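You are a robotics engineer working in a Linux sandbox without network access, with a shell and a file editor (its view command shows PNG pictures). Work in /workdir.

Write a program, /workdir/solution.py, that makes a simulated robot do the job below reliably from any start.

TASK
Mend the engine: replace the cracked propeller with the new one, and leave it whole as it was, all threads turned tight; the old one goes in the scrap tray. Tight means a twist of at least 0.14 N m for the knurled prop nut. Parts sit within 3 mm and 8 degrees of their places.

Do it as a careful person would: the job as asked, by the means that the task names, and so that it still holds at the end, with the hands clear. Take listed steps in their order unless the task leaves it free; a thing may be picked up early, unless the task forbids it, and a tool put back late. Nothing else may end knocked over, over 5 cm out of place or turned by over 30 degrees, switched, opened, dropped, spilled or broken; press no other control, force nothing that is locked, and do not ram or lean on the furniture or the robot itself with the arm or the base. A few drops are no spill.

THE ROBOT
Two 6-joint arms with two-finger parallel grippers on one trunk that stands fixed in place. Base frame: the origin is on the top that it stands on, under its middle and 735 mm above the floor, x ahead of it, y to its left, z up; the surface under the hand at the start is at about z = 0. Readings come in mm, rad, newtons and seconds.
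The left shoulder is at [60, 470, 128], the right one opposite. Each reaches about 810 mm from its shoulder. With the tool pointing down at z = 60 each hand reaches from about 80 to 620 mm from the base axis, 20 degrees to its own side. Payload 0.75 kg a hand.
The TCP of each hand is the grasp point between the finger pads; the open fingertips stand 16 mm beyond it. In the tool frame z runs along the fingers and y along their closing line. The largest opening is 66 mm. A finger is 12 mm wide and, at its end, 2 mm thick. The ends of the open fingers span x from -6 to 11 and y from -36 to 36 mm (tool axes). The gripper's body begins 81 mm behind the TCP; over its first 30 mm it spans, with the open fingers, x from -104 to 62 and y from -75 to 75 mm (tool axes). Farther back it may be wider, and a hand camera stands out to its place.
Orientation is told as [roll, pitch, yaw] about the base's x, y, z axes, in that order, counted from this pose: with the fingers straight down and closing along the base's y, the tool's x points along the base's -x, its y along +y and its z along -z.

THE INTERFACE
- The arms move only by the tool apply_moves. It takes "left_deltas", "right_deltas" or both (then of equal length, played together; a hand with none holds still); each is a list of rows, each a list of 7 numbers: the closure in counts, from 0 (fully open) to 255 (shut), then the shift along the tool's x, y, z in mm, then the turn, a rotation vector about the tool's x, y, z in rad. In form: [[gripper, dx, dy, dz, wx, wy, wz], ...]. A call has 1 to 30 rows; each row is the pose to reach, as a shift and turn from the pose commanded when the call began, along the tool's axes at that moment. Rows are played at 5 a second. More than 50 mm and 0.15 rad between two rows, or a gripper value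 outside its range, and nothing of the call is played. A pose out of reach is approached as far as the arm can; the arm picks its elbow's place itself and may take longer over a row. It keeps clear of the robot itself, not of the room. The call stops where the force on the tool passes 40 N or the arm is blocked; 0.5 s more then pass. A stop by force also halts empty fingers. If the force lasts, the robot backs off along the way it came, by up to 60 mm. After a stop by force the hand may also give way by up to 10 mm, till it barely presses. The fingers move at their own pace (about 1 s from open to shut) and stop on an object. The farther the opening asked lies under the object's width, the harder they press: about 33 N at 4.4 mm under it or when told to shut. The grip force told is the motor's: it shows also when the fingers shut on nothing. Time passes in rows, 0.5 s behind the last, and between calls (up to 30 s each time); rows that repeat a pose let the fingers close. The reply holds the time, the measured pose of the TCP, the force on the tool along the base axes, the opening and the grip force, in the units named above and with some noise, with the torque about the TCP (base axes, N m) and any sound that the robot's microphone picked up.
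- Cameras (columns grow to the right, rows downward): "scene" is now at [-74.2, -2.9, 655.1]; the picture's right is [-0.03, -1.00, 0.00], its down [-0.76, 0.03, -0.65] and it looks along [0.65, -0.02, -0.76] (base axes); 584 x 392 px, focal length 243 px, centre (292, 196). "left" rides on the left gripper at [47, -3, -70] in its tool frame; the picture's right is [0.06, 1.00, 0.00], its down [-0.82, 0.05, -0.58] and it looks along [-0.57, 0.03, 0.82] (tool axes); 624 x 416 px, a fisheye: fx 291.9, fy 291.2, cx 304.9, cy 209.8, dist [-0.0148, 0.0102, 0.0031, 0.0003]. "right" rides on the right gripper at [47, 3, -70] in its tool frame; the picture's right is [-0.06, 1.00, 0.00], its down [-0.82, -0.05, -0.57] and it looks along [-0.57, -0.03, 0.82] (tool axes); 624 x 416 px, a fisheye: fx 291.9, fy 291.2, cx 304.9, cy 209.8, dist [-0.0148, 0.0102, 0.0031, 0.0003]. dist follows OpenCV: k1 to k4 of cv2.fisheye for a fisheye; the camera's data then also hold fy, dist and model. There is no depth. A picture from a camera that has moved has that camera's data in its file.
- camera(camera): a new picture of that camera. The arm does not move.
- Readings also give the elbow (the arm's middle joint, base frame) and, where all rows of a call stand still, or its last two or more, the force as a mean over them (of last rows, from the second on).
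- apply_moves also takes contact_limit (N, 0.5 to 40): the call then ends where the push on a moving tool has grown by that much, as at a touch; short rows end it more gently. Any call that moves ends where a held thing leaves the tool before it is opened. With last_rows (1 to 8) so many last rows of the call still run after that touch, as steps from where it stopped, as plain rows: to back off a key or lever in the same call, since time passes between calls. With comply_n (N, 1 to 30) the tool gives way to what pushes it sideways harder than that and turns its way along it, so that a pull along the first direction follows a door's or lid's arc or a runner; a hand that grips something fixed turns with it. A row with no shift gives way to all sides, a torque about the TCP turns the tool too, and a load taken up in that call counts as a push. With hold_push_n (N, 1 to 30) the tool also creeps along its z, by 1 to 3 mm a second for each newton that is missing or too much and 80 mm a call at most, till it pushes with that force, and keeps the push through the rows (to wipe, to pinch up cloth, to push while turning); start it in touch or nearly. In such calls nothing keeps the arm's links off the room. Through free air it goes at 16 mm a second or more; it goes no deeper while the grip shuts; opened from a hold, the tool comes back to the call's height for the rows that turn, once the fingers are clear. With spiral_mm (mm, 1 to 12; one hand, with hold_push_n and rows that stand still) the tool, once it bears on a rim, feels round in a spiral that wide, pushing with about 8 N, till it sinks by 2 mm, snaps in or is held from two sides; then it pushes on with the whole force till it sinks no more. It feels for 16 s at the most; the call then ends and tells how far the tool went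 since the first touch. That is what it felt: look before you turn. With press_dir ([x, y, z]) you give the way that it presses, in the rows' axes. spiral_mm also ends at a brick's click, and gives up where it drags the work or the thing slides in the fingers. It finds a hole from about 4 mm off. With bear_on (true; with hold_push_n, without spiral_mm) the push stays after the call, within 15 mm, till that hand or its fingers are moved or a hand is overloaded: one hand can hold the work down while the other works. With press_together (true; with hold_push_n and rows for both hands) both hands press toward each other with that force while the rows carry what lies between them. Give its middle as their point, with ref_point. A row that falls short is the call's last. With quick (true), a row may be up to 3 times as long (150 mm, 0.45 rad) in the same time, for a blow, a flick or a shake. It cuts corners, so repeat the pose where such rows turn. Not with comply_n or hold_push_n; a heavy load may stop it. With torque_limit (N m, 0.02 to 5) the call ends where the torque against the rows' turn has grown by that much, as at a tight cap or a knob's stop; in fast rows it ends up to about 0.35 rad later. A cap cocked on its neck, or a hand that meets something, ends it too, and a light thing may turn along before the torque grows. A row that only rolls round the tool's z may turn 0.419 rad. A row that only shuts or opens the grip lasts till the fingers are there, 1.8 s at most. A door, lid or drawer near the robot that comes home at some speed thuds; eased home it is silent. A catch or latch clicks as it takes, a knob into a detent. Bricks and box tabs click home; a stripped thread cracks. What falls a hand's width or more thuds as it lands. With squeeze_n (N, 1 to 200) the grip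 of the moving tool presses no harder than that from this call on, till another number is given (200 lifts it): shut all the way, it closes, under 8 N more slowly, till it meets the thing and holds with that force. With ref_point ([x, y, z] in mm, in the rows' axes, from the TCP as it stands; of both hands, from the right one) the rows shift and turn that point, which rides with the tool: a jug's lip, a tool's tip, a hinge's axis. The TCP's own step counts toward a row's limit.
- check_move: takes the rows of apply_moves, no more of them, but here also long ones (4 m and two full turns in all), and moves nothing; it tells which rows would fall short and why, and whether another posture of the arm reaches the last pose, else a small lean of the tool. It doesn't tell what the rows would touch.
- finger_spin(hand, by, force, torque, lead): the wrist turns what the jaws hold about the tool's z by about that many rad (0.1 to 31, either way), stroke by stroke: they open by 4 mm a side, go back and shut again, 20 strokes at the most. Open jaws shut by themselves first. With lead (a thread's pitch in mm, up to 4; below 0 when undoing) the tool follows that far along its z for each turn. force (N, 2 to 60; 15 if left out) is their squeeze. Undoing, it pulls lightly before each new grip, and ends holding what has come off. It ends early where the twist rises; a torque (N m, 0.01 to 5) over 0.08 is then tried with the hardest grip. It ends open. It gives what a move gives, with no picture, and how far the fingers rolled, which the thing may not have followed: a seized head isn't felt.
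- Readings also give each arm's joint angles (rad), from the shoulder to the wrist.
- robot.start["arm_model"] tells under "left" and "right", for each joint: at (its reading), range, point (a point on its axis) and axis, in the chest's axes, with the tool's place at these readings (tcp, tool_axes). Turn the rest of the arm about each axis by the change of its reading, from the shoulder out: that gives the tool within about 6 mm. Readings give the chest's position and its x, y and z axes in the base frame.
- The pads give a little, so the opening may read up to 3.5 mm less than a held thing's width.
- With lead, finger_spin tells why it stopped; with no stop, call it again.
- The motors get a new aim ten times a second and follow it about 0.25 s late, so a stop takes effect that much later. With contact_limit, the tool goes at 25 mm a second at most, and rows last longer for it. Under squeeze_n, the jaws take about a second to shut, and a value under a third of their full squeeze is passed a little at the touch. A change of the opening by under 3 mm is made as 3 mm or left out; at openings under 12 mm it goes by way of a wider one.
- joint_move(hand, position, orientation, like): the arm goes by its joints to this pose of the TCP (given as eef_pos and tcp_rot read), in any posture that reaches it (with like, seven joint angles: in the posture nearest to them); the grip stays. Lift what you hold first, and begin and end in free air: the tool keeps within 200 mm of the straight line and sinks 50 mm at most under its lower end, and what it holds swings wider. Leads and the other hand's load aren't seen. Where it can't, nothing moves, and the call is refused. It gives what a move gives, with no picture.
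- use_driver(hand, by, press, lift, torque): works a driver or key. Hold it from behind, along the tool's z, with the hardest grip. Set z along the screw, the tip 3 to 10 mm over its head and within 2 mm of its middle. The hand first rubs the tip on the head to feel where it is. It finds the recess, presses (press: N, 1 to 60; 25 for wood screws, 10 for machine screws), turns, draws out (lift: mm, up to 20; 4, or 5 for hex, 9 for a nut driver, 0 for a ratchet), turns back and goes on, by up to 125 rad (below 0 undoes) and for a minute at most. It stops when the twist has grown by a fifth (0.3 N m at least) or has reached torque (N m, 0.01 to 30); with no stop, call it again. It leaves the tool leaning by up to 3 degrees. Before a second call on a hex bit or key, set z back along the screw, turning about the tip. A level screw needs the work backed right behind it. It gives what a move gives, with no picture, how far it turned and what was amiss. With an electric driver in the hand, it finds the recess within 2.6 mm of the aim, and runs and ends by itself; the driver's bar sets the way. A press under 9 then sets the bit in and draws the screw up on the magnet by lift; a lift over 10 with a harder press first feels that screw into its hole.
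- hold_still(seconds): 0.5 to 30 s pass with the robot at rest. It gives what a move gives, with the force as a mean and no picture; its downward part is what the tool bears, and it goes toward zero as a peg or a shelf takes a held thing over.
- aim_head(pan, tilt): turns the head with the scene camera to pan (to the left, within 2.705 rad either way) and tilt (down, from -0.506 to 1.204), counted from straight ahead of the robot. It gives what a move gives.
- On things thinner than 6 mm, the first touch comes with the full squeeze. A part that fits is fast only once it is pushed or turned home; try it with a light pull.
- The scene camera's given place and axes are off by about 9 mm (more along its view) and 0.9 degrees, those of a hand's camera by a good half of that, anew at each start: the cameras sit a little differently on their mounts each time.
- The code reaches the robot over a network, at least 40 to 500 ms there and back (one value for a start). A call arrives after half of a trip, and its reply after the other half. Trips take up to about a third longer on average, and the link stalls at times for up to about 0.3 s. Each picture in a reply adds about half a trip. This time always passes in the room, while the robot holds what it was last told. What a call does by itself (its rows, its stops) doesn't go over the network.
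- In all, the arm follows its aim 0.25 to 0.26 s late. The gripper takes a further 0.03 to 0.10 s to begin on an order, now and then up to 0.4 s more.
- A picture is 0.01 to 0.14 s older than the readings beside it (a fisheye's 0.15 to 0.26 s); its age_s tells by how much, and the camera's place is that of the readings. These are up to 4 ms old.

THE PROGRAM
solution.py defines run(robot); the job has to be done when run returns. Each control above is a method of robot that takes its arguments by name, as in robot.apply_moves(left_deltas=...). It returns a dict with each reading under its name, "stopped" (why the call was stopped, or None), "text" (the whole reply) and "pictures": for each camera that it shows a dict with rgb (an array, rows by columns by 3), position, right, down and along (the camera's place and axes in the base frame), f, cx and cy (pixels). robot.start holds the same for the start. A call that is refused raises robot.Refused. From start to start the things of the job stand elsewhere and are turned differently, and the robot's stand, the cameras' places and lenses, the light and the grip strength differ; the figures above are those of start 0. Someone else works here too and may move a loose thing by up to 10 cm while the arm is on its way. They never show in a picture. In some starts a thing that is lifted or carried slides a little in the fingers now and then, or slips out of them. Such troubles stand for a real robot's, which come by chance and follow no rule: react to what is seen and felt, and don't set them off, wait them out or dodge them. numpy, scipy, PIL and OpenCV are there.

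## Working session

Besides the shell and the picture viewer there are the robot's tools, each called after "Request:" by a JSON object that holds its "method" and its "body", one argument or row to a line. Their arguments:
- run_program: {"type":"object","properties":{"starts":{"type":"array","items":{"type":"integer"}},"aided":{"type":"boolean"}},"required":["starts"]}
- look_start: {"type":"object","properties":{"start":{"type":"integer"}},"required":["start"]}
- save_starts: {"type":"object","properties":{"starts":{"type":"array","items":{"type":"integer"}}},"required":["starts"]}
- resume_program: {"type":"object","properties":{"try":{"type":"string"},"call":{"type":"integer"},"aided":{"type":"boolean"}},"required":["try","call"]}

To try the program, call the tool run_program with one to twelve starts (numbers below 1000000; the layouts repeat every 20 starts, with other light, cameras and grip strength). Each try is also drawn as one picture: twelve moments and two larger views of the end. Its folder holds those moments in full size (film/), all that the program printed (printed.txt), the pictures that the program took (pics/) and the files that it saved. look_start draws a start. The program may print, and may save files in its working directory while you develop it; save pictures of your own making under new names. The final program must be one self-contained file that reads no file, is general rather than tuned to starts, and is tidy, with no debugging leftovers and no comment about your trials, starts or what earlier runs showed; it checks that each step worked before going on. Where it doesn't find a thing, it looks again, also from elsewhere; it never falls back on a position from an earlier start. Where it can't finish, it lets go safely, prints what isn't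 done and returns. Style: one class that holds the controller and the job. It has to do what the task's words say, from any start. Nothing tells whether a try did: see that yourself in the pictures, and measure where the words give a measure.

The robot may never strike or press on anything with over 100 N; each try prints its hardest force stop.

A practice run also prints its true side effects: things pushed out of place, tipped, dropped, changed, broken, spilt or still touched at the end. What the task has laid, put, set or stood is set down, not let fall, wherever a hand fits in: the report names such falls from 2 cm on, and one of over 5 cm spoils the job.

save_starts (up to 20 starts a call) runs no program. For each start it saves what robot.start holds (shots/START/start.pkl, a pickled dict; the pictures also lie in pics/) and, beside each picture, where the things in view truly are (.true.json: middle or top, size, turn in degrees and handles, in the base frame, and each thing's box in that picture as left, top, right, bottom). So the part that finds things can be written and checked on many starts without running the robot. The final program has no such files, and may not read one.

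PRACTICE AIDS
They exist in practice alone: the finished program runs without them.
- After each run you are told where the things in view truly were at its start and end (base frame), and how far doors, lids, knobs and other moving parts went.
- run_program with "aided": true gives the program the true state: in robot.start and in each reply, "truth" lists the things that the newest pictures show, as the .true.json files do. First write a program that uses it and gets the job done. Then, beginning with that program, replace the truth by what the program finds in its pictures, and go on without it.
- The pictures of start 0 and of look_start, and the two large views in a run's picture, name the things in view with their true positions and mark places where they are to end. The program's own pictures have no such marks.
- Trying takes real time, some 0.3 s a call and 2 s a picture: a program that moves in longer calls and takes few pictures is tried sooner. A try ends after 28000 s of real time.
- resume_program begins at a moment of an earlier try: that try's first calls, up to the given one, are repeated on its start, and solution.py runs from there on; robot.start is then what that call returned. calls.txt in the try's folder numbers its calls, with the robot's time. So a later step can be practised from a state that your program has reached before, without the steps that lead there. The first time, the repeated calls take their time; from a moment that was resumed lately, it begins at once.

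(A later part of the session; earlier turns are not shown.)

```bash
cd /workdir && sed -n 420,860p core.py
```

```text
    return best


# ---------------------------------------------------------------- finding parts by their outlines

def lathe(*profile):
    """Points on a round solid from (radius, height) pairs."""
    a = np.linspace(0, 2 * np.pi, 60, endpoint=False)
    return np.vstack([np.c_[r * np.cos(a), r * np.sin(a), np.full_like(a, z)] for r, z in profile])


def slab(half_x, half_y, bottom, top):
    return np.array([(x, y, z) for x in (-half_x, half_x) for y in (-half_y, half_y) for z in (bottom, top)], float)


def propeller_solids():
    return [lathe((12.5, -0.3), (12.5, 11.9)),
            *(np.array([(side * edge * half, side * r, 6.4 - edge * dip) for r, half, dip in BLADE for edge in (1, -1)])
              for side in (1, -1))]


def cone_solids():
    """The dome of the spinner cone, and the two skirts between its slots for the blades."""
    dome = [(28 * (1 - s ** 1.75) ** 0.68, 25.3 + 42.8 * s) for s in np.sin(np.linspace(0, np.pi / 2, 14))]
    skirt = np.array([(28 * np.cos(a), 28 * np.sin(a), z) for a in np.radians(range(-60, 61, 6)) for z in (0, 17.7)])
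    return [lathe((28, 17.7), *dome), skirt, skirt * [-1, 1, 1]]


def nut_postures():
    """The nut's shape and grip when it stands, and when it lies on its side with its axis along y."""
    body = lathe((11.45, 0.7), (11.45, 12.4))
    on_side = (body - body.mean(0))[:, [0, 2, 1]] + UP * NUT_RADIUS
    return (dict(fallen=False, solids=[body], oblong=False, ring=True, height=13.0, grasp=(0.0, 8.0)),
            dict(fallen=True, solids=[on_side], oblong=True, ring=False, height=22.0, grasp=(2.0, NUT_RADIUS)))


def make_part(name, solids, tint, waist, oblong=False, floor=MAT_Z, **more):
    part = Record(name=name, solids=solids, tint=tint, waist=waist, oblong=oblong, floor=floor, ring=False, rolls=False,
                  postures=({},), fallen=False, pose=None, mounted=False, lost=False, misses=0)
    vars(part).update(more)
    vars(part).update(part.postures[0])
    return part


def in_posture(part, posture):
    return Record(**{**vars(part), **posture})


def give_up_on(part):
    """Forget where and how a part lies, so that it is looked for anew."""
    vars(part).update(part.postures[0], pose=None, lost=True)


def tints(view):
    """Masks of the parts' colours; brass, which mirrors what is near it, counts twice where it is pure."""
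    if not hasattr(view, "tints"):
        view.soft = cv2.GaussianBlur(view.rgb.astype(np.float32), (0, 0), 0.75)
        hue, saturation, value = np.moveaxis(cv2.cvtColor(view.soft + 1, cv2.COLOR_RGB2HSV), 2, 0)

        def band(low, high, least):
            return ((hue - low) % 360 < high - low) & (saturation > least) & (value > 14)

        teal = band(140, 215, 0.17)
        glare = band(40, 100, 0.08) & (value > 240)
        brass = glare | band(24, 135, np.interp(hue, (24, 33, 38, 48), (0.88, 0.6, 0.48, 0.36)))
        view.tints = {"teal": teal, "red": band(-25, 14, 0.3), "orange": band(17, 58, 0.38),
                      "brass": 1.0 * brass + (glare | band(17, 135, 0.3)), "grey": ~teal & (saturation < 0.3)}
    return view.tints


def in_sight(view, pixels, margin=2):
    """Which pixels lie in the picture, clear of the fingers and of what they hold."""
    rays = camera_rays(view, np.clip(pixels, 0, view.rgb.shape[1::-1]))
    seen = ((pixels > margin) & (pixels < np.array(view.rgb.shape[1::-1]) - 1 - margin)).all(-1) & (rays[..., 2] > 0.5)
    for planes in view.fingers:
        seen &= (rays @ planes.T).max(-1) > 0.012
    return seen if view.hidden is None else seen & (sample(view.hidden, pixels) == 0)


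def silhouette(view, cloud):
    """Evenly spaced points on the outline of a convex cloud, with the outline's direction at each."""
    rays = cloud - view.pose[0]
    ahead = unit(rays.mean(0))
    flat = (rays / (rays @ ahead)[:, None]) @ np.linalg.svd(ahead[None])[2][1:].T
    corners = cloud[cv2.convexHull(np.float32(1000 * flat), returnPoints=False).ravel()]
    sides = np.roll(corners, -1, 0) - corners
    pixels = project(view, corners)
    run = np.r_[0, np.linalg.norm(np.roll(pixels, -1, 0) - pixels, axis=1).cumsum()]
    at = np.interp(np.arange(0, run[-1] - 1e-3, max(3, run[-1] / 120)), run, np.arange(len(run)))
    side = at.astype(int)
    return corners[side] + sides[side] * (at - side)[:, None], unit(sides[side])


def hidden_by(view, shape, pose):
    """Mask of the pixels that a shape covers, with a margin."""
    view, mask = placed(view, compose(inverse(pose), view.pose)), np.zeros(view.rgb.shape[:2], np.uint8)
    for cloud in shape.solids:
        cv2.fillPoly(mask, [np.int32(project(view, silhouette(view, cloud)[0]).round())], 1)
    return np.float32(morph(mask, cv2.MORPH_DILATE, 9))


def outline_marks(view, shape, reach):
    """Rays to a shape's outline near where it is expected, each with a point and direction of its edge.

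    Also gives how many of the outline's points are in sight, and how many it has in all.
    """
    masks, found, count, total = tints(view), [], 0, 0
    offsets = np.arange(-reach - 4, reach + 4.01, 0.5)
    outlines = [silhouette(view, cloud) for cloud in shape.solids]
    polygons = [np.float32(project(view, points)) for points, _ in outlines]
    for cloud, (points, along), polygon in zip(shape.solids, outlines, polygons):
        pixels = project(view, points)
        outer = np.ones(len(pixels), bool)
        for other in polygons:
            if other is not polygon:
                outer &= [cv2.pointPolygonTest(other, tuple(pixel), True) < 0.3 for pixel in pixels]
        shown = outer & in_sight(view, pixels, 6)
        count, total = count + shown.sum(), total + outer.sum()
        if not shown.any():
            continue
        points, along, pixels = points[shown], along[shown], pixels[shown]
        tangent = unit(project(view, points + 0.1 * along) - pixels)
        normal = tangent[:, ::-1] * [1, -1]
        outward = project(view, points + 0.01 * (points - cloud.mean(0))) - pixels
        normal *= np.sign((outward * normal).sum(1, keepdims=True))
        grid = (pixels[:, None, None] + offsets[:, None, None] * normal[:, None, None]
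                + np.arange(-1, 2)[:, None] * tangent[:, None, None])
        slopes = np.gradient(sample(view.soft, grid).mean(2), axis=1)
        if shape.tint == "bright":
            slopes, gates = np.clip(-slopes.mean(2), 0, None), 1
        else:
            slopes = np.linalg.norm(slopes, axis=2)
            inside = sample(np.float32(masks[shape.tint]), grid).mean(2)
            gates = np.array([np.correlate(row, [1] * 6 + [0] * 5 + [-1] * 6) > 4.2 for row in inside])
        for k, score in enumerate(gates * slopes[:, 8:-8] / (1 + (offsets[8:-8] / reach) ** 2)):
            if score.max() > (2 if shape.tint == "bright" else 1):
                pixel = pixels[k] + normal[k] * step_place(slopes[k], offsets, 8 + score.argmax())
                found.append(np.r_[camera_rays(view, pixel), points[k], along[k]])
    return np.array(found).reshape(-1, 9), count, total


def shape_fit(view, shape, guess, slack, reaches=(12, 7, 4, 3), due=0.3):
    """Fit a shape's pose to its outline; gives the pose and the share of the outline in sight that agrees.

    Where less than the share due of the outline is in sight, what is missing counts as not agreeing.
    """
    def camera(x):
        return compose(inverse(nudged(guess, x)), view.pose)

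    def errors(x):
        place, axes = camera(x)
        return view.focal[0] * ((marks[:, :3] @ axes.T) * unit(np.cross(marks[:, 3:6] - place, marks[:, 6:]))).sum(1)

    x = np.zeros(6)
    tints(view)
    for reach in reaches:
        marks, count, total = outline_marks(placed(view, camera(x)), shape, reach)
        if len(marks) < 10:
            return guess, 0.0
        x, _, left_over = robust_fit(errors, x, np.diag(np.square(slack) + 1e-10), reach / 6, 3)
    return nudged(guess, x), (np.abs(left_over) < 1.2).sum() / max(count, due * total, 30)


def loose_fit(view, part, guess, due):
    """Fit a loose part in each of its postures; gives the best one's pose, its support and the posture."""
    fits = []
    for posture in part.postures:
        shape = in_posture(part, posture)
        slack = [8, 8, 4 * (part.floor > MAT_Z), 0, 0, 0.4 if shape.fallen else 0.08 * shape.oblong]
        for yaw in np.arange(4 if shape.fallen else 1) * np.pi / 4:
            fits.append((*shape_fit(view, shape, turned(guess, yaw), slack, due=due), posture))
    return max(fits, key=lambda fit: fit[1])


def slots_turned(view, pose, most, unseen=0):
    """The cone's pose in a close view, turned until its skirts' ends match: by most degrees, by unseen if none show."""
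    view = placed(view, compose(inverse(pose), view.pose))
    angles = np.radians(np.arange(360))
    normals = np.c_[np.cos(angles), np.sin(angles), 0 * angles]
    pixels = project(view, normals[:, None] * np.linspace(26, 27.3, 4)[:, None])
    red, green, _ = np.moveaxis(sample(view.rgb.astype(np.float32), pixels).mean(1), 1, 0)
    redness = (red - green) / (red + green + 20)
    facing = (unit((view.pose[0] - 27 * normals)[:, :2]) * normals[:, :2]).sum(1) > 0.2
    rise = sum(np.roll(redness, -k) - np.roll(redness, k) for k in (1, 2, 3)) * facing * in_sight(view, pixels[:, 0])
    turns = np.arange(-most, most + 1)
    scores = sum(rise[(turns + half - 60) % 360] - rise[(turns + half + 60) % 360] for half in (0, 180))
    return pose[0], pose[1] @ turn(UP * np.radians(turns[scores.argmax()] if scores.max() > 0.3 else unseen))


def covers_mat(view, shape, pose):
    """Whether bare mat shows where the shape would be."""
    view = placed(view, compose(inverse(pose), view.pose))
    middle = shape.solids[0].mean(0)
    pixels = project(view, middle + 0.85 * (silhouette(view, shape.solids[0])[0] - middle))
    return (sample(np.float32(tints(view)["teal"]), pixels) * in_sight(view, pixels)).mean() > 0.06


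def stands_alone(view, shape, pose):
    """Whether bare mat shows all round a shape."""
    covered = hidden_by(view, shape, pose) > 0
    around = morph(covered, cv2.MORPH_DILATE, 9) & ~covered
    return tints(view)["teal"][around].sum() > 0.85 * around.sum()


def likely_places(view, part, z, cell=2.0):
    """Poses at which a part that stands at the height z best matches the patches of its colour."""
    xs, ys = (np.arange(-half, half, cell) for half in MAT_HALF + (200 if part.rolls else 110))
    x, y = np.meshgrid(xs, ys)
    pixels = project(view, np.stack([x, y, np.full_like(x, z + part.waist)], -1))
    evidence = np.float32((2 * sample(np.float32(tints(view)[part.tint]), pixels) - 1) * in_sight(view, pixels))
    half = int(max(np.linalg.norm(cloud[:, :2], axis=1).max() for cloud in part.solids) / cell) + 8
    yaws = np.arange(-np.pi / 2, np.pi / 2, np.pi / 45) if part.oblong else [yaw_of(part.pose) if part.pose else 0.0]
    scores = []
    for yaw in yaws:
        footprint = np.zeros((2 * half + 1,) * 2, np.uint8)
        for cloud in part.solids:
            corners = (cloud @ turn(UP * yaw).T)[:, :2] / cell + half
            cv2.fillConvexPoly(footprint, cv2.convexHull(np.int32(corners.round())), 1)
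        inner = footprint & ~morph(footprint, cv2.MORPH_ERODE, 15)
        around = morph(footprint, cv2.MORPH_DILATE, 11) & ~morph(footprint, cv2.MORPH_DILATE, 3)
        template = np.float32(inner / inner.sum() - around / around.sum())
        scores.append(cv2.filter2D(evidence, -1, template, borderType=cv2.BORDER_CONSTANT))
    best, which = np.max(scores, 0), np.argmax(scores, 0)
    if not part.rolls:
        best[(np.abs(x) > MAT_HALF[0] - 8) | (np.abs(y) > MAT_HALF[1] - 8)] = 0
    for _ in range(8 if part.rolls else 5):
        k = np.unravel_index(best.argmax(), best.shape)
        if best[k] > 0.6:
            yield np.array([x[k], y[k], z]), turn(UP * yaws[which[k]])
        best[np.hypot(x - x[k], y - y[k]) < max(25, 0.45 * half * cell)] = 0


class EngineJob:
    """Controller for both arms, and the repair itself."""

    def __init__(self, robot):
        self.robot = robot
        self.now = robot.start
        self.snapped = False
        self.board = (np.zeros(3), np.eye(3))
        self.gains = {name: white_balance(picture["rgb"]) for name, picture in robot.start["pictures"].items()}
        chest = np.array(robot.start["chest position"])
        self.hands = {}
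        for name, side, lean, outlook in (("left", 1, -LEAN, (60, 200)), ("right", -1, 0.0, (-10, -275))):
            hand = self.hands[name] = Record(name=name, side=side, lean=lean, grip=0, holding=None, hold=None, drag=5.0,
                                             finger_views=[], outlook=outlook, overview=None)
            hand.arm = arm_geometry(robot.start["arm_model"][name], chest)
            hand.command = self.reading(hand)
            hand.nominal = hand.mount = compose(inverse(hand.command), self.first_picture(name).pose)
            hand.error = np.zeros(25)
            hand.error_cov = np.diag(np.r_[[0.02] * 6, [0.01] * 4, [5.0] * 3, [0.02] * 3,
                                           12, 12, 0.02, [0.5] * 3, [0.002] * 3] ** 2)
            hand.last_seen = hand.command
        self.left, self.right = self.hands.values()
        self.stand = make_part("engine", [slab(54.4, 74.4, 8, 11)], "grey", 11, True)
        self.tray = make_part("scrap tray", [slab(42, 132, 0, 23)], "grey", 20, True)
        self.backplate = make_part("backplate", [lathe((27.9, -1.5), (27.9, 0.1))], "bright", 0, seat=106.0)
        self.cone = make_part("spinner cone", cone_solids(), "red", 25, seat=106.0,
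                              width=56.0, height=68.0, wide=66.0, grasp=(2.0, 10.5), spot=(-80, 280))
        self.nut = make_part("prop nut", None, "brass", 10, postures=nut_postures(), rolls=True, seat=134.0,
                             width=23.0, wide=35.0, spot=(0, 230))
        self.washer = make_part("washer", [lathe((14.25, 0), (14.25, 5))], "red", 5, ring=True, rolls=True, seat=121.0,
                                width=29.0, height=5.0, wide=41.0, grasp=(3.0, 3.5), spot=(0, 290))
        self.old, self.new = (make_part(age + " propeller", propeller_solids(), "orange", 7, True, PEG_Z, seat=109.0,
                                        width=25.0, height=12.0, wide=39.0, grasp=(3.0, 7.0), spot=(-10, 220))
                              for age in ("cracked", "new"))
        self.parts = [self.cone, self.nut, self.washer, self.old, self.new]
        for part in self.parts:
            part.mounted = part is not self.new

    # ------------------------------------------------------------ where the hands truly are

    def reading(self, hand):
        axes = Rotation.from_euler("xyz", self.now[hand.name + "_tcp_rot"]).as_matrix() @ DOWN
        return np.array(self.now[hand.name + "_eef_pos"], float), axes

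    def joints(self, hand):
        return np.array(self.now[hand.name + "_joint angles"])[JOINTS]

    def opening(self, hand):
        return self.now[hand.name + "_opening"]

    def error_terms(self, hand, pose):
        """How joint offsets, sag, wrist offsets, the board's place and a local rest shift the tool."""
        _, jac, points = forward(hand.arm, joints_for(hand.arm, pose, self.joints(hand)))
        sag = [jac[:, joint] * np.cross(jac[3:, joint], load - points[joint])[2] / 300
               for joint, load in ((1, points[2]), (1, points[4]), (2, points[4]), (4, pose[0]))]
        wrist = np.kron(np.eye(2), turn(UP * np.arctan2(*(points[4] - points[0])[1::-1])))
        board = np.eye(6)[:, [0, 1, 5]]
        board[:3, 2] = np.cross(UP, pose[0] - self.board[0])
        terms = np.hstack([jac, np.array(sag).T, wrist, board, np.eye(6)])
        return np.kron(np.eye(2), self.board[1].T) @ terms

    def true_pose(self, hand, pose=None):
        """The tool's pose in the board frame for a pose as read (the present one by default)."""
        pose = self.reading(hand) if pose is None else pose
        return nudged(compose(inverse(self.board), pose), self.error_terms(hand, pose) @ hand.error)

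    def as_read(self, hand, target):
        pose = compose(self.board, target)
        for _ in range(2):
            pose = compose(self.board, nudged(target, -self.error_terms(hand, pose) @ hand.error))
        return pose

    def find_board(self, view):
        """Place the board frame from a scene picture; false if the mat does not show."""
        teal = morph(morph(colours(view).teal, cv2.MORPH_OPEN, 3), cv2.MORPH_CLOSE, 9)
        count, labels, stats, _ = cv2.connectedComponentsWithStats(teal.astype(np.uint8))
        if count < 2 or stats[1:, cv2.CC_STAT_AREA].max() < 1500:
            return False
        pixels = np.argwhere(labels == 1 + stats[1:, cv2.CC_STAT_AREA].argmax())[:, ::-1]
        corners = cv2.boxPoints(cv2.minAreaRect(on_level(view, pixels, MAT_Z)[:, :2].astype(np.float32)))
        short, long = sorted((corners[1] - corners[0], corners[2] - corners[1]), key=np.linalg.norm)
        if np.abs(np.linalg.norm([short, long], axis=1) / (2 * MAT_HALF) - 1).max() > 0.12:
            return False
        self.board = np.r_[corners.mean(0), 0.0], turn(UP * np.arctan(-long[0] / long[1]))
        return True

    def calibrate_mount(self, hand, view):
        hand.finger_views.append((view, self.opening(hand)))
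        hand.mount, support = mount_fit(hand.finger_views, hand.nominal)
        return support > 0.5

    def locate(self, hand, view):
        """Give the view its true pose and learn the arm's errors from it; view.sure tells if that held."""
        reading, first = self.reading(hand), not hand.error.any()
        change = twist_between(hand.last_seen, reading)
        way = np.linalg.norm(change[:3]) + 60 * np.linalg.norm(change[3:])
        hand.error_cov[-6:, -6:] += np.diag(np.r_[[0.3] * 3, [0.0012] * 3] ** 2) * (1 + way / 40)
        hand.last_seen = reading
        terms = self.error_terms(hand, reading)
        expected = self.true_pose(hand)
        cov = terms @ hand.error_cov @ terms.T

        def pose_of(x):
            return compose(nudged(expected, x), hand.mount)

        x, fitted, support = mat_fit(view, pose_of, cov, np.zeros(6), first)
        if support < 40 or np.trace(cov[3:, 3:]) > 0.02 ** 2:
            wide = cov + np.diag(np.r_[[4.0] * 3, [0.02] * 3] ** 2)
            other = mat_fit(view, pose_of, cov, outline_fit(view, pose_of, wide), first)
            if other[2] > support:
                x, fitted, support = other
        view.sure = support >= (50 if first else 12)
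        if view.sure:
            gain = hand.error_cov @ terms.T @ np.linalg.inv(cov)
            hand.error += gain @ x
            hand.error_cov -= gain @ (cov - fitted) @ gain.T
        view.tool = self.true_pose(hand)
        view.pose = compose(view.tool, hand.mount)
        view.fingers = finger_planes(hand.mount, self.opening(hand))
        if hand.holding:
            view.hidden = hidden_by(view, hand.holding, compose(view.tool, hand.hold))
        return view

    def first_picture(self, camera):
        return view_of(self.robot.start["pictures"][camera], self.gains[camera])

    def picture(self, camera):
        return view_of(self.robot.camera(camera=camera)["pictures"][camera], self.gains[camera])

    def look(self, hand):
        return self.locate(hand, self.picture(hand.name))

    # ------------------------------------------------------------ where the things are

    def on_shaft(self, z):
        return np.r_[self.stand.pose[0][:2], z], turn(UP * yaw_of(self.stand.pose))

    def see_engine(self, view):
        """Place the engine by its base plate, and its shaft by the cone or the backplate."""
        crown = self.cone if self.cone.mounted else self.backplate

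        def settle_on(guess, least_crown, least_plate):
            pose, support = shape_fit(view, crown, (np.r_[guess[0][:2], crown.seat], guess[1]),
                                      [2, 2, 0, 0, 0, 0], (7, 4, 3, 2.5))
            centred = np.r_[pose[0][:2], MAT_Z], guess[1]
            plate, agreed = shape_fit(view, self.stand, centred, [0.7, 0.7, 0, 0, 0, 0.06])
            if support < least_crown or agreed < least_plate or covers_mat(view, self.stand, plate):
                return False
            self.stand.pose = centred[0], (plate if agreed > 0.3 else guess)[1]
            return True

        if self.stand.pose and settle_on(self.stand.pose, 0.33, 0.12):
            return True
        return any(settle_on(shape_fit(view, self.stand, guess, [8, 8, 0, 0, 0, 0.08])[0], 0.48, 0.35)
                   for guess in likely_places(view, self.stand, MAT_Z))

    def see_mounted(self, part, view):
        """Measure the engine, and a part on its shaft."""
        if not self.see_engine(view):
            return False
        guess = self.on_shaft(part.pose[0][2] if part.pose else part.seat)
        fits = [shape_fit(view, part, turned(guess, yaw), [0.2, 0.2, 4, 0, 0, 0.1 * part.oblong])
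                for yaw in ((0, 0.15, -0.15) if part.oblong else (0,))]
        pose, support = max(fits, key=lambda fit: fit[1])
        if support < 0.35 or np.linalg.norm(pose[0][:2] - self.stand.pose[0][:2]) > 2.5:
            return False
        part.pose = pose
        return True

    def grounded(self, view, part, guess):
        """A guess moved along the line of sight onto the engine's base plate, the board or the table."""
        ray = guess[0] + UP * part.waist - view.pose[0]
        on_plate, on_board, on_table = ((guess[0] + ray * (z - guess[0][2]) / ray[2], guess[1])
                                        for z in (PLATE_TOP, MAT_Z, 0.0))
        if lies_within(on_plate, self.stand.pose, 55, 75):
            return on_plate
        return on_board if (np.abs(on_board[0][:2]) < MAT_HALF + 3).all() else on_table

    def see_loose(self, part, view):
        """Measure a thing that lies about, near its last place or anywhere else."""
        twin = self.old if part is self.new else self.new if part is self.old else None

        def fit(guess, due):
            guess = self.grounded(view, part, guess) if part.rolls else guess
            pose, support, posture = loose_fit(view, part, guess, due)
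            wrong = covers_mat(view, part, pose) if part is self.tray else twin and lies_within(pose, twin.pose, 20, 90)
            alone = support > 0.4 and stands_alone(view, in_posture(part, posture), pose)
            return 0 if wrong else support + 0.25 * alone, pose, posture

        score, pose, posture = fit(part.pose, 0.3) if part.pose else (0, None, None)
        if score < 0.5:
            fits = (fit(guess, 0.75) for guess in likely_places(view, in_posture(part, part.postures[0]), part.floor))
            score, pose, posture = max(fits, key=lambda found: found[0], default=(0, None, None))
            if score < 0.65:
                return False
        vars(part).update(posture, pose=pose)
        return True

    def see(self, part, view):
        """Measure a thing in a view; one that has slipped may be on the shaft or on the mat."""
        if not view.sure:
            return False
        if part is self.stand:
            return self.see_engine(view)
        for part.mounted in (True, False) if part.lost else (part.mounted,):
            if self.see_mounted(part, view) if part.mounted else self.see_loose(part, view):
                part.lost = False
                return True
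        return False
```

```bash
cd /workdir && sed -n 860,1270p core.py
```

```text
        return False

    def see_held(self, hand, view):
        """Measure how the held part sits between the fingers; false if that cannot be made out."""
        part, near = hand.holding, Record(**{**vars(view), "pose": hand.mount, "fingers": (), "hidden": None})
        slack = [6, 1, 6, 0.015, 0.06, 0.03 * part.oblong]
        best = (hand.hold, 0.0)
        for tilt, (x, z) in product((0, 0.3, -0.3), ((0, 0), (5, 4), (-5, 4), (5, -5), (-5, -5), (0, 10))):
            guess = nudged(hand.hold, np.r_[x, -hand.hold[0][1] * 0.5, z, 0, tilt, 0])
            best = max(best, shape_fit(near, part, guess, slack, (24, 14, 8, 4, 3)), key=lambda fit: fit[1])
            if best[1] > (0.35 if tilt else 0.5):
                break
        if best[1] < 0.3 or best[0][0][2] > TIP + part.height:
            return False
        hand.hold = best[0]
        if part is self.cone:
            refined = shape_fit(near, part, slots_turned(near, hand.hold, 15), slack, (4, 3))[0]
            hand.hold = slots_turned(near, refined, 4)
        return True

    def lookouts(self, hand, part):
        """Tool poses from which to look for a thing: over its last place first, then over the whole mat."""
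        known = self.stand.pose if part.mounted else part.pose
        if known:
            yield np.r_[known[0][:2] + [0, 45 * hand.side], TRANSIT_Z + 20], self.working_axes(hand)
        for x, y, yaw in ((-30, 130, np.pi / 2), (60, 200, np.pi / 2), (-70, 260, np.pi / 2),
                          (-40, 100, 0), (-40, 250, 0)):
            yield np.array([x, y * hand.side, TRANSIT_Z + 45]), upright(yaw)

    def look_for(self, hand, part):
        """Look for a thing from where the hand is, then from elsewhere; true once it is seen."""
        if self.see(part, self.look(hand)):
            return True
        for place, axes in self.lookouts(hand, part):
            self.travel(hand, place, axes)
            if self.see(part, self.look(hand)):
                return True
        return False

    def find(self, hand, part):
        if not self.look_for(hand, part):
            raise Failed("the %s is not to be seen" % part.name)

    def take_overview(self, hand):
        """Look at the hand's half of the mat as a whole."""
        self.travel(hand, np.r_[hand.outlook, TRANSIT_Z + 25], self.working_axes(hand))
        hand.overview = self.look(hand)

    def free_spot(self, hand, part, axes):
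        """The barest place on the mat where the hand, with these axes, can put a part down."""
        if not hand.overview:
            self.take_overview(hand)
        view = hand.overview
        spots = np.array([(x, y * hand.side, MAT_Z) for x in range(-110, 111, 10)
                          for y in range(70, 231 if part.oblong else 311, 10)])
        needed = np.vstack([*part.solids, *(lathe((r, 0)) for r in range(4, int(part.width / 2) + 22, 6))]) * [1, 1, 0]
        pixels = project(view, spots[:, None] + needed)
        covered = 1 - (sample(np.float32(tints(view)["teal"]), pixels) * in_sight(view, pixels)).mean(1)
        cost = 2e4 * np.maximum(covered - 0.003, 0) + np.hypot(*(spots[:, :2] - part.spot * np.r_[1, hand.side]).T)
        for other in self.loose_parts(part):
            gaps = np.abs(spots - other.pose[0])[:, :2] - [0, 100 * (part.oblong + other.oblong)]
            cost += 1e4 * (np.linalg.norm(np.maximum(gaps, 0), axis=1) < (part.width + other.width) / 2 + 34)
        for spot in spots[cost.argsort()]:
            tool = spot - axes[:, 2] * TIP, axes
            if self.crowding(tool, part) == 0 and self.reaches(hand, tool):
                return spot
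        raise Failed("there is no free place for the %s" % part.name)

    def loose_parts(self, but):
        return [part for part in self.parts if part is not but and part.pose and not part.mounted]

    def crowding(self, tool, part):
        """How deep the engine and the other parts reach into the room that the gripper needs at a part."""
        engine = np.vstack([lathe((80, 10), (80, 50), (70, 90), (30, 130), (0, 160)),
                            *(np.linspace([0, -114, z], [0, 114, z], 20) for z in (30, 70, 108))])
        things = [(np.vstack(other.solids), other.pose) for other in self.loose_parts(part)]
        things.append((engine, self.stand.pose))
        x, y, z = ((np.vstack([cloud @ pose[1].T + pose[0] for cloud, pose in things]) - tool[0]) @ tool[1]).T
        body = np.min([x + 118, 76 - x, 88 - np.abs(y), -66 - z], 0)
        fingers = np.min([x + 20 - 0.37 * z, 22 - 0.2 * z - x, part.wide / 2 + 16 - 0.45 * z - np.abs(y), 22 - z], 0)
        return max(0, body.max(), fingers.max())

    def joints_at(self, hand, pose):
        """The joint angles for a pose as read, with the wrist's roll inside one turn."""
        q = joints_for(hand.arm, pose, self.joints(hand))
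        q[5] = (q[5] + np.pi) % (2 * np.pi) - np.pi
        return q

    def reaches(self, hand, tool):
        pose = self.as_read(hand, tool)
        q = self.joints_at(hand, pose)
        within = ((q > hand.arm.range[:, 0] + 0.1) & (q < hand.arm.range[:, 1] - 0.1)).all()
        return within and np.linalg.norm(forward(hand.arm, q)[0][0] - pose[0]) < 1

    # ------------------------------------------------------------ moving

    def send(self, hand, rows, **options):
        """Play rows of shifts and turns; gives why the call was stopped, or None."""
        rows = [[hand.grip, *map(float, row)] for row in rows]
        self.now = self.robot.apply_moves(**{hand.name + "_deltas": rows}, **options)
        self.snapped |= "snap" in self.now["text"]
        stopped, last = self.now["stopped"], np.array(rows[-1][1:])
        hand.command = self.reading(hand) if stopped else compose(hand.command, (last[:3], turn(last[3:])))
        if hand.holding and self.opening(hand) < hand.holding.width - 10:
            part, hand.holding = hand.holding, None
            give_up_on(part)
            raise Setback("the %s slipped out of the fingers" % part.name)
        return stopped

    def play(self, hand, goal, step=30.0):
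        """Move the command along a straight line to a pose as read."""
        while True:
            shift = hand.command[1].T @ (goal[0] - hand.command[0])
            spin = turn_vector(hand.command[1].T @ goal[1])
            count = int(max(1, np.ceil(np.linalg.norm(shift) / step), np.ceil(np.linalg.norm(spin) / 0.13)))
            shares = np.arange(1, min(count, 29) + 1) / count
            stopped = self.send(hand, np.r_[shares, shares[-1]][:, None] * np.r_[shift, spin])
            if stopped:
                raise Setback("the %s arm was stopped: %s" % (hand.name, stopped))
            if count <= 29:
                return

    def move(self, hand, place, axes):
        """Go straight to a tool pose through free air, where a command far from the hand is one the robot gave up."""
        if np.linalg.norm(hand.command[0] - self.reading(hand)[0]) > 25:
            hand.command = self.reading(hand)
        self.play(hand, self.as_read(hand, (np.array(place, float), axes)), 20.0 if hand.holding else 30.0)

    def nudge(self, hand, shift, spin=(0, 0, 0)):
        """Shift and turn the command by a little, along the board's axes."""
        self.play(hand, nudged(hand.command, np.r_[self.board[1] @ shift, self.board[1] @ spin]), 4.0)

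    def roll(self, hand, angle, pace=0.4, **options):
        """Roll the hand about its own axis, clockwise as seen from behind."""
        count = int(np.ceil(abs(angle) / pace))
        return self.send(hand, [[0, 0, 0, 0, 0, angle * min(i / count, 1)] for i in range(1, count + 2)], **options)

    def set_grip(self, hand, opening):
        hand.grip = int(round(255 * (1 - opening / WIDEST)))
        self.send(hand, np.zeros((4, 6)))
        return self.opening(hand)

    def working_axes(self, hand):
        """Tool axes that close across the blades; the left hand leans to reach the shaft."""
        return leaning(0, hand.lean)

    def travel(self, hand, place, axes):
        """Go to a tool pose by a way above the engine, rolling the wrist the way that it has room for."""
        here, now_axes = self.true_pose(hand)
        if np.linalg.norm(here[:2] - place[:2]) > 25 or np.linalg.norm(turn_vector(axes @ now_axes.T)) > 0.2:
            if here[2] < TRANSIT_Z - 20:
                self.move(hand, np.r_[here[:2], TRANSIT_Z], now_axes)
            above = np.r_[place[:2], max(place[2], TRANSIT_Z)]
            q = self.joints(hand)
            roll = self.joints_at(hand, self.as_read(hand, (above, axes)))[5] - q[5]
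            if abs(roll) > 2:
                self.play(hand, forward(hand.arm, q + np.eye(6)[5] * roll / 2)[0])
            self.move(hand, above, axes)
            if place[2] >= TRANSIT_Z:
                return
        self.move(hand, place, axes)

    def point_of(self, hand, point):
        place, axes = self.true_pose(hand)
        return place + axes @ point

    def steer(self, hand, point, goal, axes, rise, gain=0.5):
        """One step of the command: up or down by rise, and toward the goal's vertical and the wanted axes."""
        miss, spin = (goal - self.point_of(hand, point))[:2], turn_vector(axes @ self.true_pose(hand)[1].T)
        if np.linalg.norm(miss) > 35 or np.linalg.norm(spin) > 0.45:
            raise Setback("the %s hand is off its mark" % hand.name)
        if np.linalg.norm(hand.command[0] - self.reading(hand)[0]) > 60:
            raise Setback("the %s hand does not follow" % hand.name)
        self.nudge(hand, np.r_[gain * miss, rise], 0.5 * spin * (np.linalg.norm(spin) > 0.012))

    def force(self, hand):
        return self.now[hand.name + "_force"][2]

    def push(self, hand):
        """The upward force on the tool beyond what the joints' friction shows on the way down."""
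        return self.force(hand) - hand.drag

    def lower(self, hand, point, goal, axes, touch=None):
        """Lower a point of the tool to the goal in corrected steps; false if it came to rest on something.

        The joints' friction shows as a force too, so a light rest counts only from the height touch down.
        """
        touch = goal[2] + 4 if touch is None else touch
        free, ahead = [], 0.0
        for _ in range(100):
            place = self.point_of(hand, point)
            if place[2] < goal[2] + 1:
                return True
            room = place[2] - touch
            astray = room > 0 and np.linalg.norm((goal - place)[:2]) > min(4, 0.9 + 0.15 * room)
            stride = 0.5 if astray else np.clip(0.25 * room, 2, 7)
            self.steer(hand, point, goal, axes, -stride)
            sunk = place[2] - self.point_of(hand, point)[2]
            if sunk > max(0.6 * stride, 1) and self.push(hand) < 14:
                free.append(abs(self.force(hand)))
                hand.drag, ahead = max(np.median(free[-5:]), 2.5) if len(free) > 2 else hand.drag, 0.0
                continue
            ahead += stride
            if self.push(hand) > (14 if room - sunk > 1.5 else 3 if ahead > 3 else 7):
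                return False
        raise Setback("the %s hand does not get down" % hand.name)

    def lift(self, hand, point, z):
        """Raise a point of the tool straight up to the height z in corrected steps."""
        goal, axes = self.point_of(hand, point), self.true_pose(hand)[1]
        for _ in range(40):
            if self.point_of(hand, point)[2] > z:
                return
            self.steer(hand, point, goal, axes, 5.0)
        raise Setback("the %s hand does not get up" % hand.name)

    def ease_off(self, hand):
        """Take back the part of the command that only presses."""
        for _ in range(25):
            if self.push(hand) < 1.5:
                return
            self.nudge(hand, UP * np.clip(0.4 * self.push(hand), 2, 5))

    # ------------------------------------------------------------ taking and putting

    def grips(self, hand, part):
        """The ways to grip a part, the best first: the tool's axes, and the part's foot in the tool frame."""
        def grip(yaw, lean):
            axes, (side, height) = leaning(yaw, lean), part.grasp
            height = height if part.mounted or part.oblong else max(height, 5.5)
            return axes, np.array([side, 0, 11.0]) - axes.T @ (UP * height)

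        def cost(yaw, lean):
            axes, foot = grip(yaw, lean)
            tool = part.pose[0] - axes @ foot, axes
            awkward = np.arccos(np.cos(yaw)) + 7 * abs(lean - hand.lean)
            return awkward + self.crowding(tool, part) if self.reaches(hand, tool) else np.inf

        if part.mounted:
            return [grip(yaw_of(part.pose), hand.lean)]
        yaws = yaw_of(part.pose) + np.arange(0, 2 * np.pi, np.pi / 4 if part.ring else np.pi)
        ranked = sorted((cost(*way), way) for way in product(yaws, (-LEAN,) if part.fallen else (0, LEAN, -LEAN)))
        return [grip(*way) for price, way in ranked if price < min(np.inf, ranked[0][0] + 5)]

    def hover_over(self, hand, part):
        """Bring the open hand over a part, following it if it has been moved; gives the grip."""
        for _ in range(5):
            expected, fallen, ways = part.pose, part.fallen, self.grips(hand, part)
            if not ways:
                break
            axes, foot = ways[part.misses % len(ways)]
            hover = expected[0] - axes @ foot + UP * (part.height + 35)
            self.travel(hand, np.r_[hover[:2], min(hover[2], TRANSIT_Z)], axes)
            if not self.look_for(hand, part):
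                give_up_on(part)
                break
            over = np.linalg.norm((self.point_of(hand, foot) - expected[0])[:2]) < 25
            if over and part.fallen == fallen and not moved(expected, part.pose):
                return turn(UP * yaw_between(expected, part.pose)) @ axes, foot
        raise Setback("cannot get over the %s" % part.name)

    def check_still_there(self, hand, part):
        """With the fingers round a loose part, see that it lies as expected."""
        expected, view = part.pose, self.look(hand)
        if self.see(part, view) and part is self.cone and not moved(expected, part.pose):
            part.pose = slots_turned(view, part.pose, 90, unseen=90)
        if moved(expected, part.pose):
            raise Setback("the %s has been moved" % part.name)

    def take(self, hand, part):
        """Grip a part and lift it clear."""
        if part.mounted:
            part.pose = self.on_shaft(part.pose[0][2] if part.pose else part.seat)
        self.set_grip(hand, part.wide)
        axes, foot = self.hover_over(hand, part)
        self.lower(hand, foot, part.pose[0], axes)
        if self.point_of(hand, foot)[2] > part.pose[0][2] + 4:
            part.misses += 1
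            raise Setback("the fingers do not get round the %s" % part.name)
        self.ease_off(hand)
        if not part.mounted:
            self.check_still_there(hand, part)
        if not -6.5 < self.set_grip(hand, 0) - part.width < 1.5:
            raise Setback("the fingers missed the %s" % part.name)
        if part.ring:
            part.pose = part.pose[0], turn(UP * np.arctan2(axes[1, 1], axes[0, 1]))
        hand.holding, hand.hold = part, compose(inverse(self.true_pose(hand)), part.pose)
        if part.mounted:
            self.draw_off(hand, part)
        else:
            self.pick_up(hand, part)

    def pick_up(self, hand, part):
        """Lift the gripped part, and put it back if it is seen to have slid toward the fingertips."""
        depth = hand.hold[0][2]
        self.lift(hand, hand.hold[0], part.pose[0][2] + 14)
        if self.see_held(hand, self.look(hand)) and hand.hold[0][2] > depth + 5:
            self.set_down(hand, part.pose)
            self.release(hand)
            raise Setback("the %s has slid in the fingers" % part.name)

    def pull(self, hand):
        """Pull the gripped part upward; if it holds fast or the engine comes along, go slack and give false."""
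        start, axes = self.held_pose(hand)[0], self.true_pose(hand)[1]
        for _ in range(30):
            self.steer(hand, hand.hold[0], start, axes, 5.0 if self.force(hand) > -20 else 2.5)
            rise = self.held_pose(hand)[0][2] - start[2]
            if rise > 3 and self.force(hand) > -14:
                return True
            if rise > 4 or self.force(hand) < -35:
                break
        for _ in range(20):
            if self.force(hand) < 0:
                self.steer(hand, hand.hold[0], start, axes, -4.0)
        return False

    @contextmanager
    def engine_held_down(self):
        """Meanwhile the left hand, reaching in from the side under a blade, presses on the base plate."""
        left, tip = self.left, UP * TIP
        sideways = turn(UP * np.radians(55)) @ turn([np.radians(-47), 0, 0]) @ upright(np.pi)
        spot, axes = compose(self.on_shaft(PLATE_TOP), (np.array([-22, 38, 0]), sideways))
        way_in = [(self.true_pose(left)[0], upright(0)),
                  (spot - axes @ tip + [-20, 150, 110], axes), (spot - axes @ tip + [-10, 25, 25], axes)]
        way_out = []
        self.set_grip(left, 0)
        try:
            for pose in way_in:
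                self.move(left, *pose)
                way_out.insert(0, pose)
                self.look(left)
            self.lower(left, tip, spot - UP * 5, axes, spot[2] + 5)
            if self.point_of(left, tip)[2] > spot[2] + 9:
                raise Setback("the left hand does not get down to the base plate")
            for _ in range(15):
                if self.push(left) < 22:
                    self.steer(left, tip, spot, axes, -3.0, 0.3)
            yield
        finally:
            self.ease_off(left)
            self.lift(left, tip, spot[2] + 10)
            for pose in way_out:
                self.move(left, *pose)
            self.set_grip(left, WIDEST)
            self.rest(left)

    def draw_off(self, hand, part):
        """Lift the gripped part off the shaft; the cone may hold faster than the engine weighs."""
        part.mounted = not self.pull(hand)
        if part.mounted and part is self.cone:
            with self.engine_held_down():
                part.mounted = not self.pull(hand)
        if part.mounted:
            raise Setback("the %s does not come off" % part.name)
        self.lift(hand, hand.hold[0], SHAFT_TOP + 6)

    def carry(self, hand, pose, height):
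        """Bring the held part to a height over a pose."""
        place, axes = compose(pose, inverse(hand.hold))
        self.travel(hand, np.r_[place[:2], min(place[2] + height, TRANSIT_Z)], axes)

    def lower_held(self, hand, pose, **options):
        return self.lower(hand, hand.hold[0], pose[0], pose[1] @ hand.hold[1].T, **options)

    def steer_held(self, hand, pose, rise, gain):
        self.steer(hand, hand.hold[0], pose[0], pose[1] @ hand.hold[1].T, rise, gain)

    def held_pose(self, hand):
        return compose(self.true_pose(hand), hand.hold)

    def level_at(self, hand, place, yaw):
        """The level pose of the held part at a place, with this yaw or its opposite, whichever suits the arm."""
        def ease(axes):
            tool = axes @ hand.hold[1].T
            return -tool[1, 0] - 3 * hand.side * tool[1, 2]

        return np.array(place, float), max((turn(UP * (yaw + half)) for half in (0, np.pi)), key=ease)

    def release(self, hand, gap=10.0):
        """Open the fingers round the held part and draw them up clear of it."""
        part = hand.holding
        self.ease_off(hand)
        part.pose, hand.holding = self.held_pose(hand), None
        self.set_grip(hand, min(WIDEST, part.width + gap))
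        self.lift(hand, UP * TIP, part.pose[0][2] + part.height + 6)

    def set_down(self, hand, pose, doubt=0):
        """Lower the held part until it rests at a pose, or by up to doubt above it."""
        self.lower_held(hand, (pose[0] - UP * 3, pose[1]), touch=pose[0][2] + 4 + doubt)
        if self.held_pose(hand)[0][2] > pose[0][2] + 8 + doubt:
            name = hand.holding.name
            self.draw_back(hand)
            self.take_overview(hand)
            raise Setback("something is in the way of the %s" % name)

    def park(self, hand, part):
        """Put the held part down on the mat."""
        spot = self.free_spot(hand, part, self.level_at(hand, np.zeros(3), 0)[1] @ hand.hold[1].T)
        self.carry(hand, self.level_at(hand, spot, 0), 40)
        seen = self.see_held(hand, self.look(hand))
        self.set_down(hand, self.level_at(hand, spot, 0), 0 if seen else 25)
        self.release(hand)
        part.pose = np.r_[part.pose[0][:2], MAT_Z], turn(UP * yaw_of(part.pose))
        self.find(hand, part)

    def stand_up(self, hand, nut):
        """Tip the nut, gripped on its side, most of the way upright, and let it settle on the mat."""
        tool = leaning(np.pi * (hand is self.left), LEAN)
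        spot, axes = self.free_spot(hand, nut, tool), tool @ hand.hold[1]
        tipped = spot + (UP - axes @ UP) * NUT_RADIUS, axes
        self.carry(hand, tipped, 40)
```

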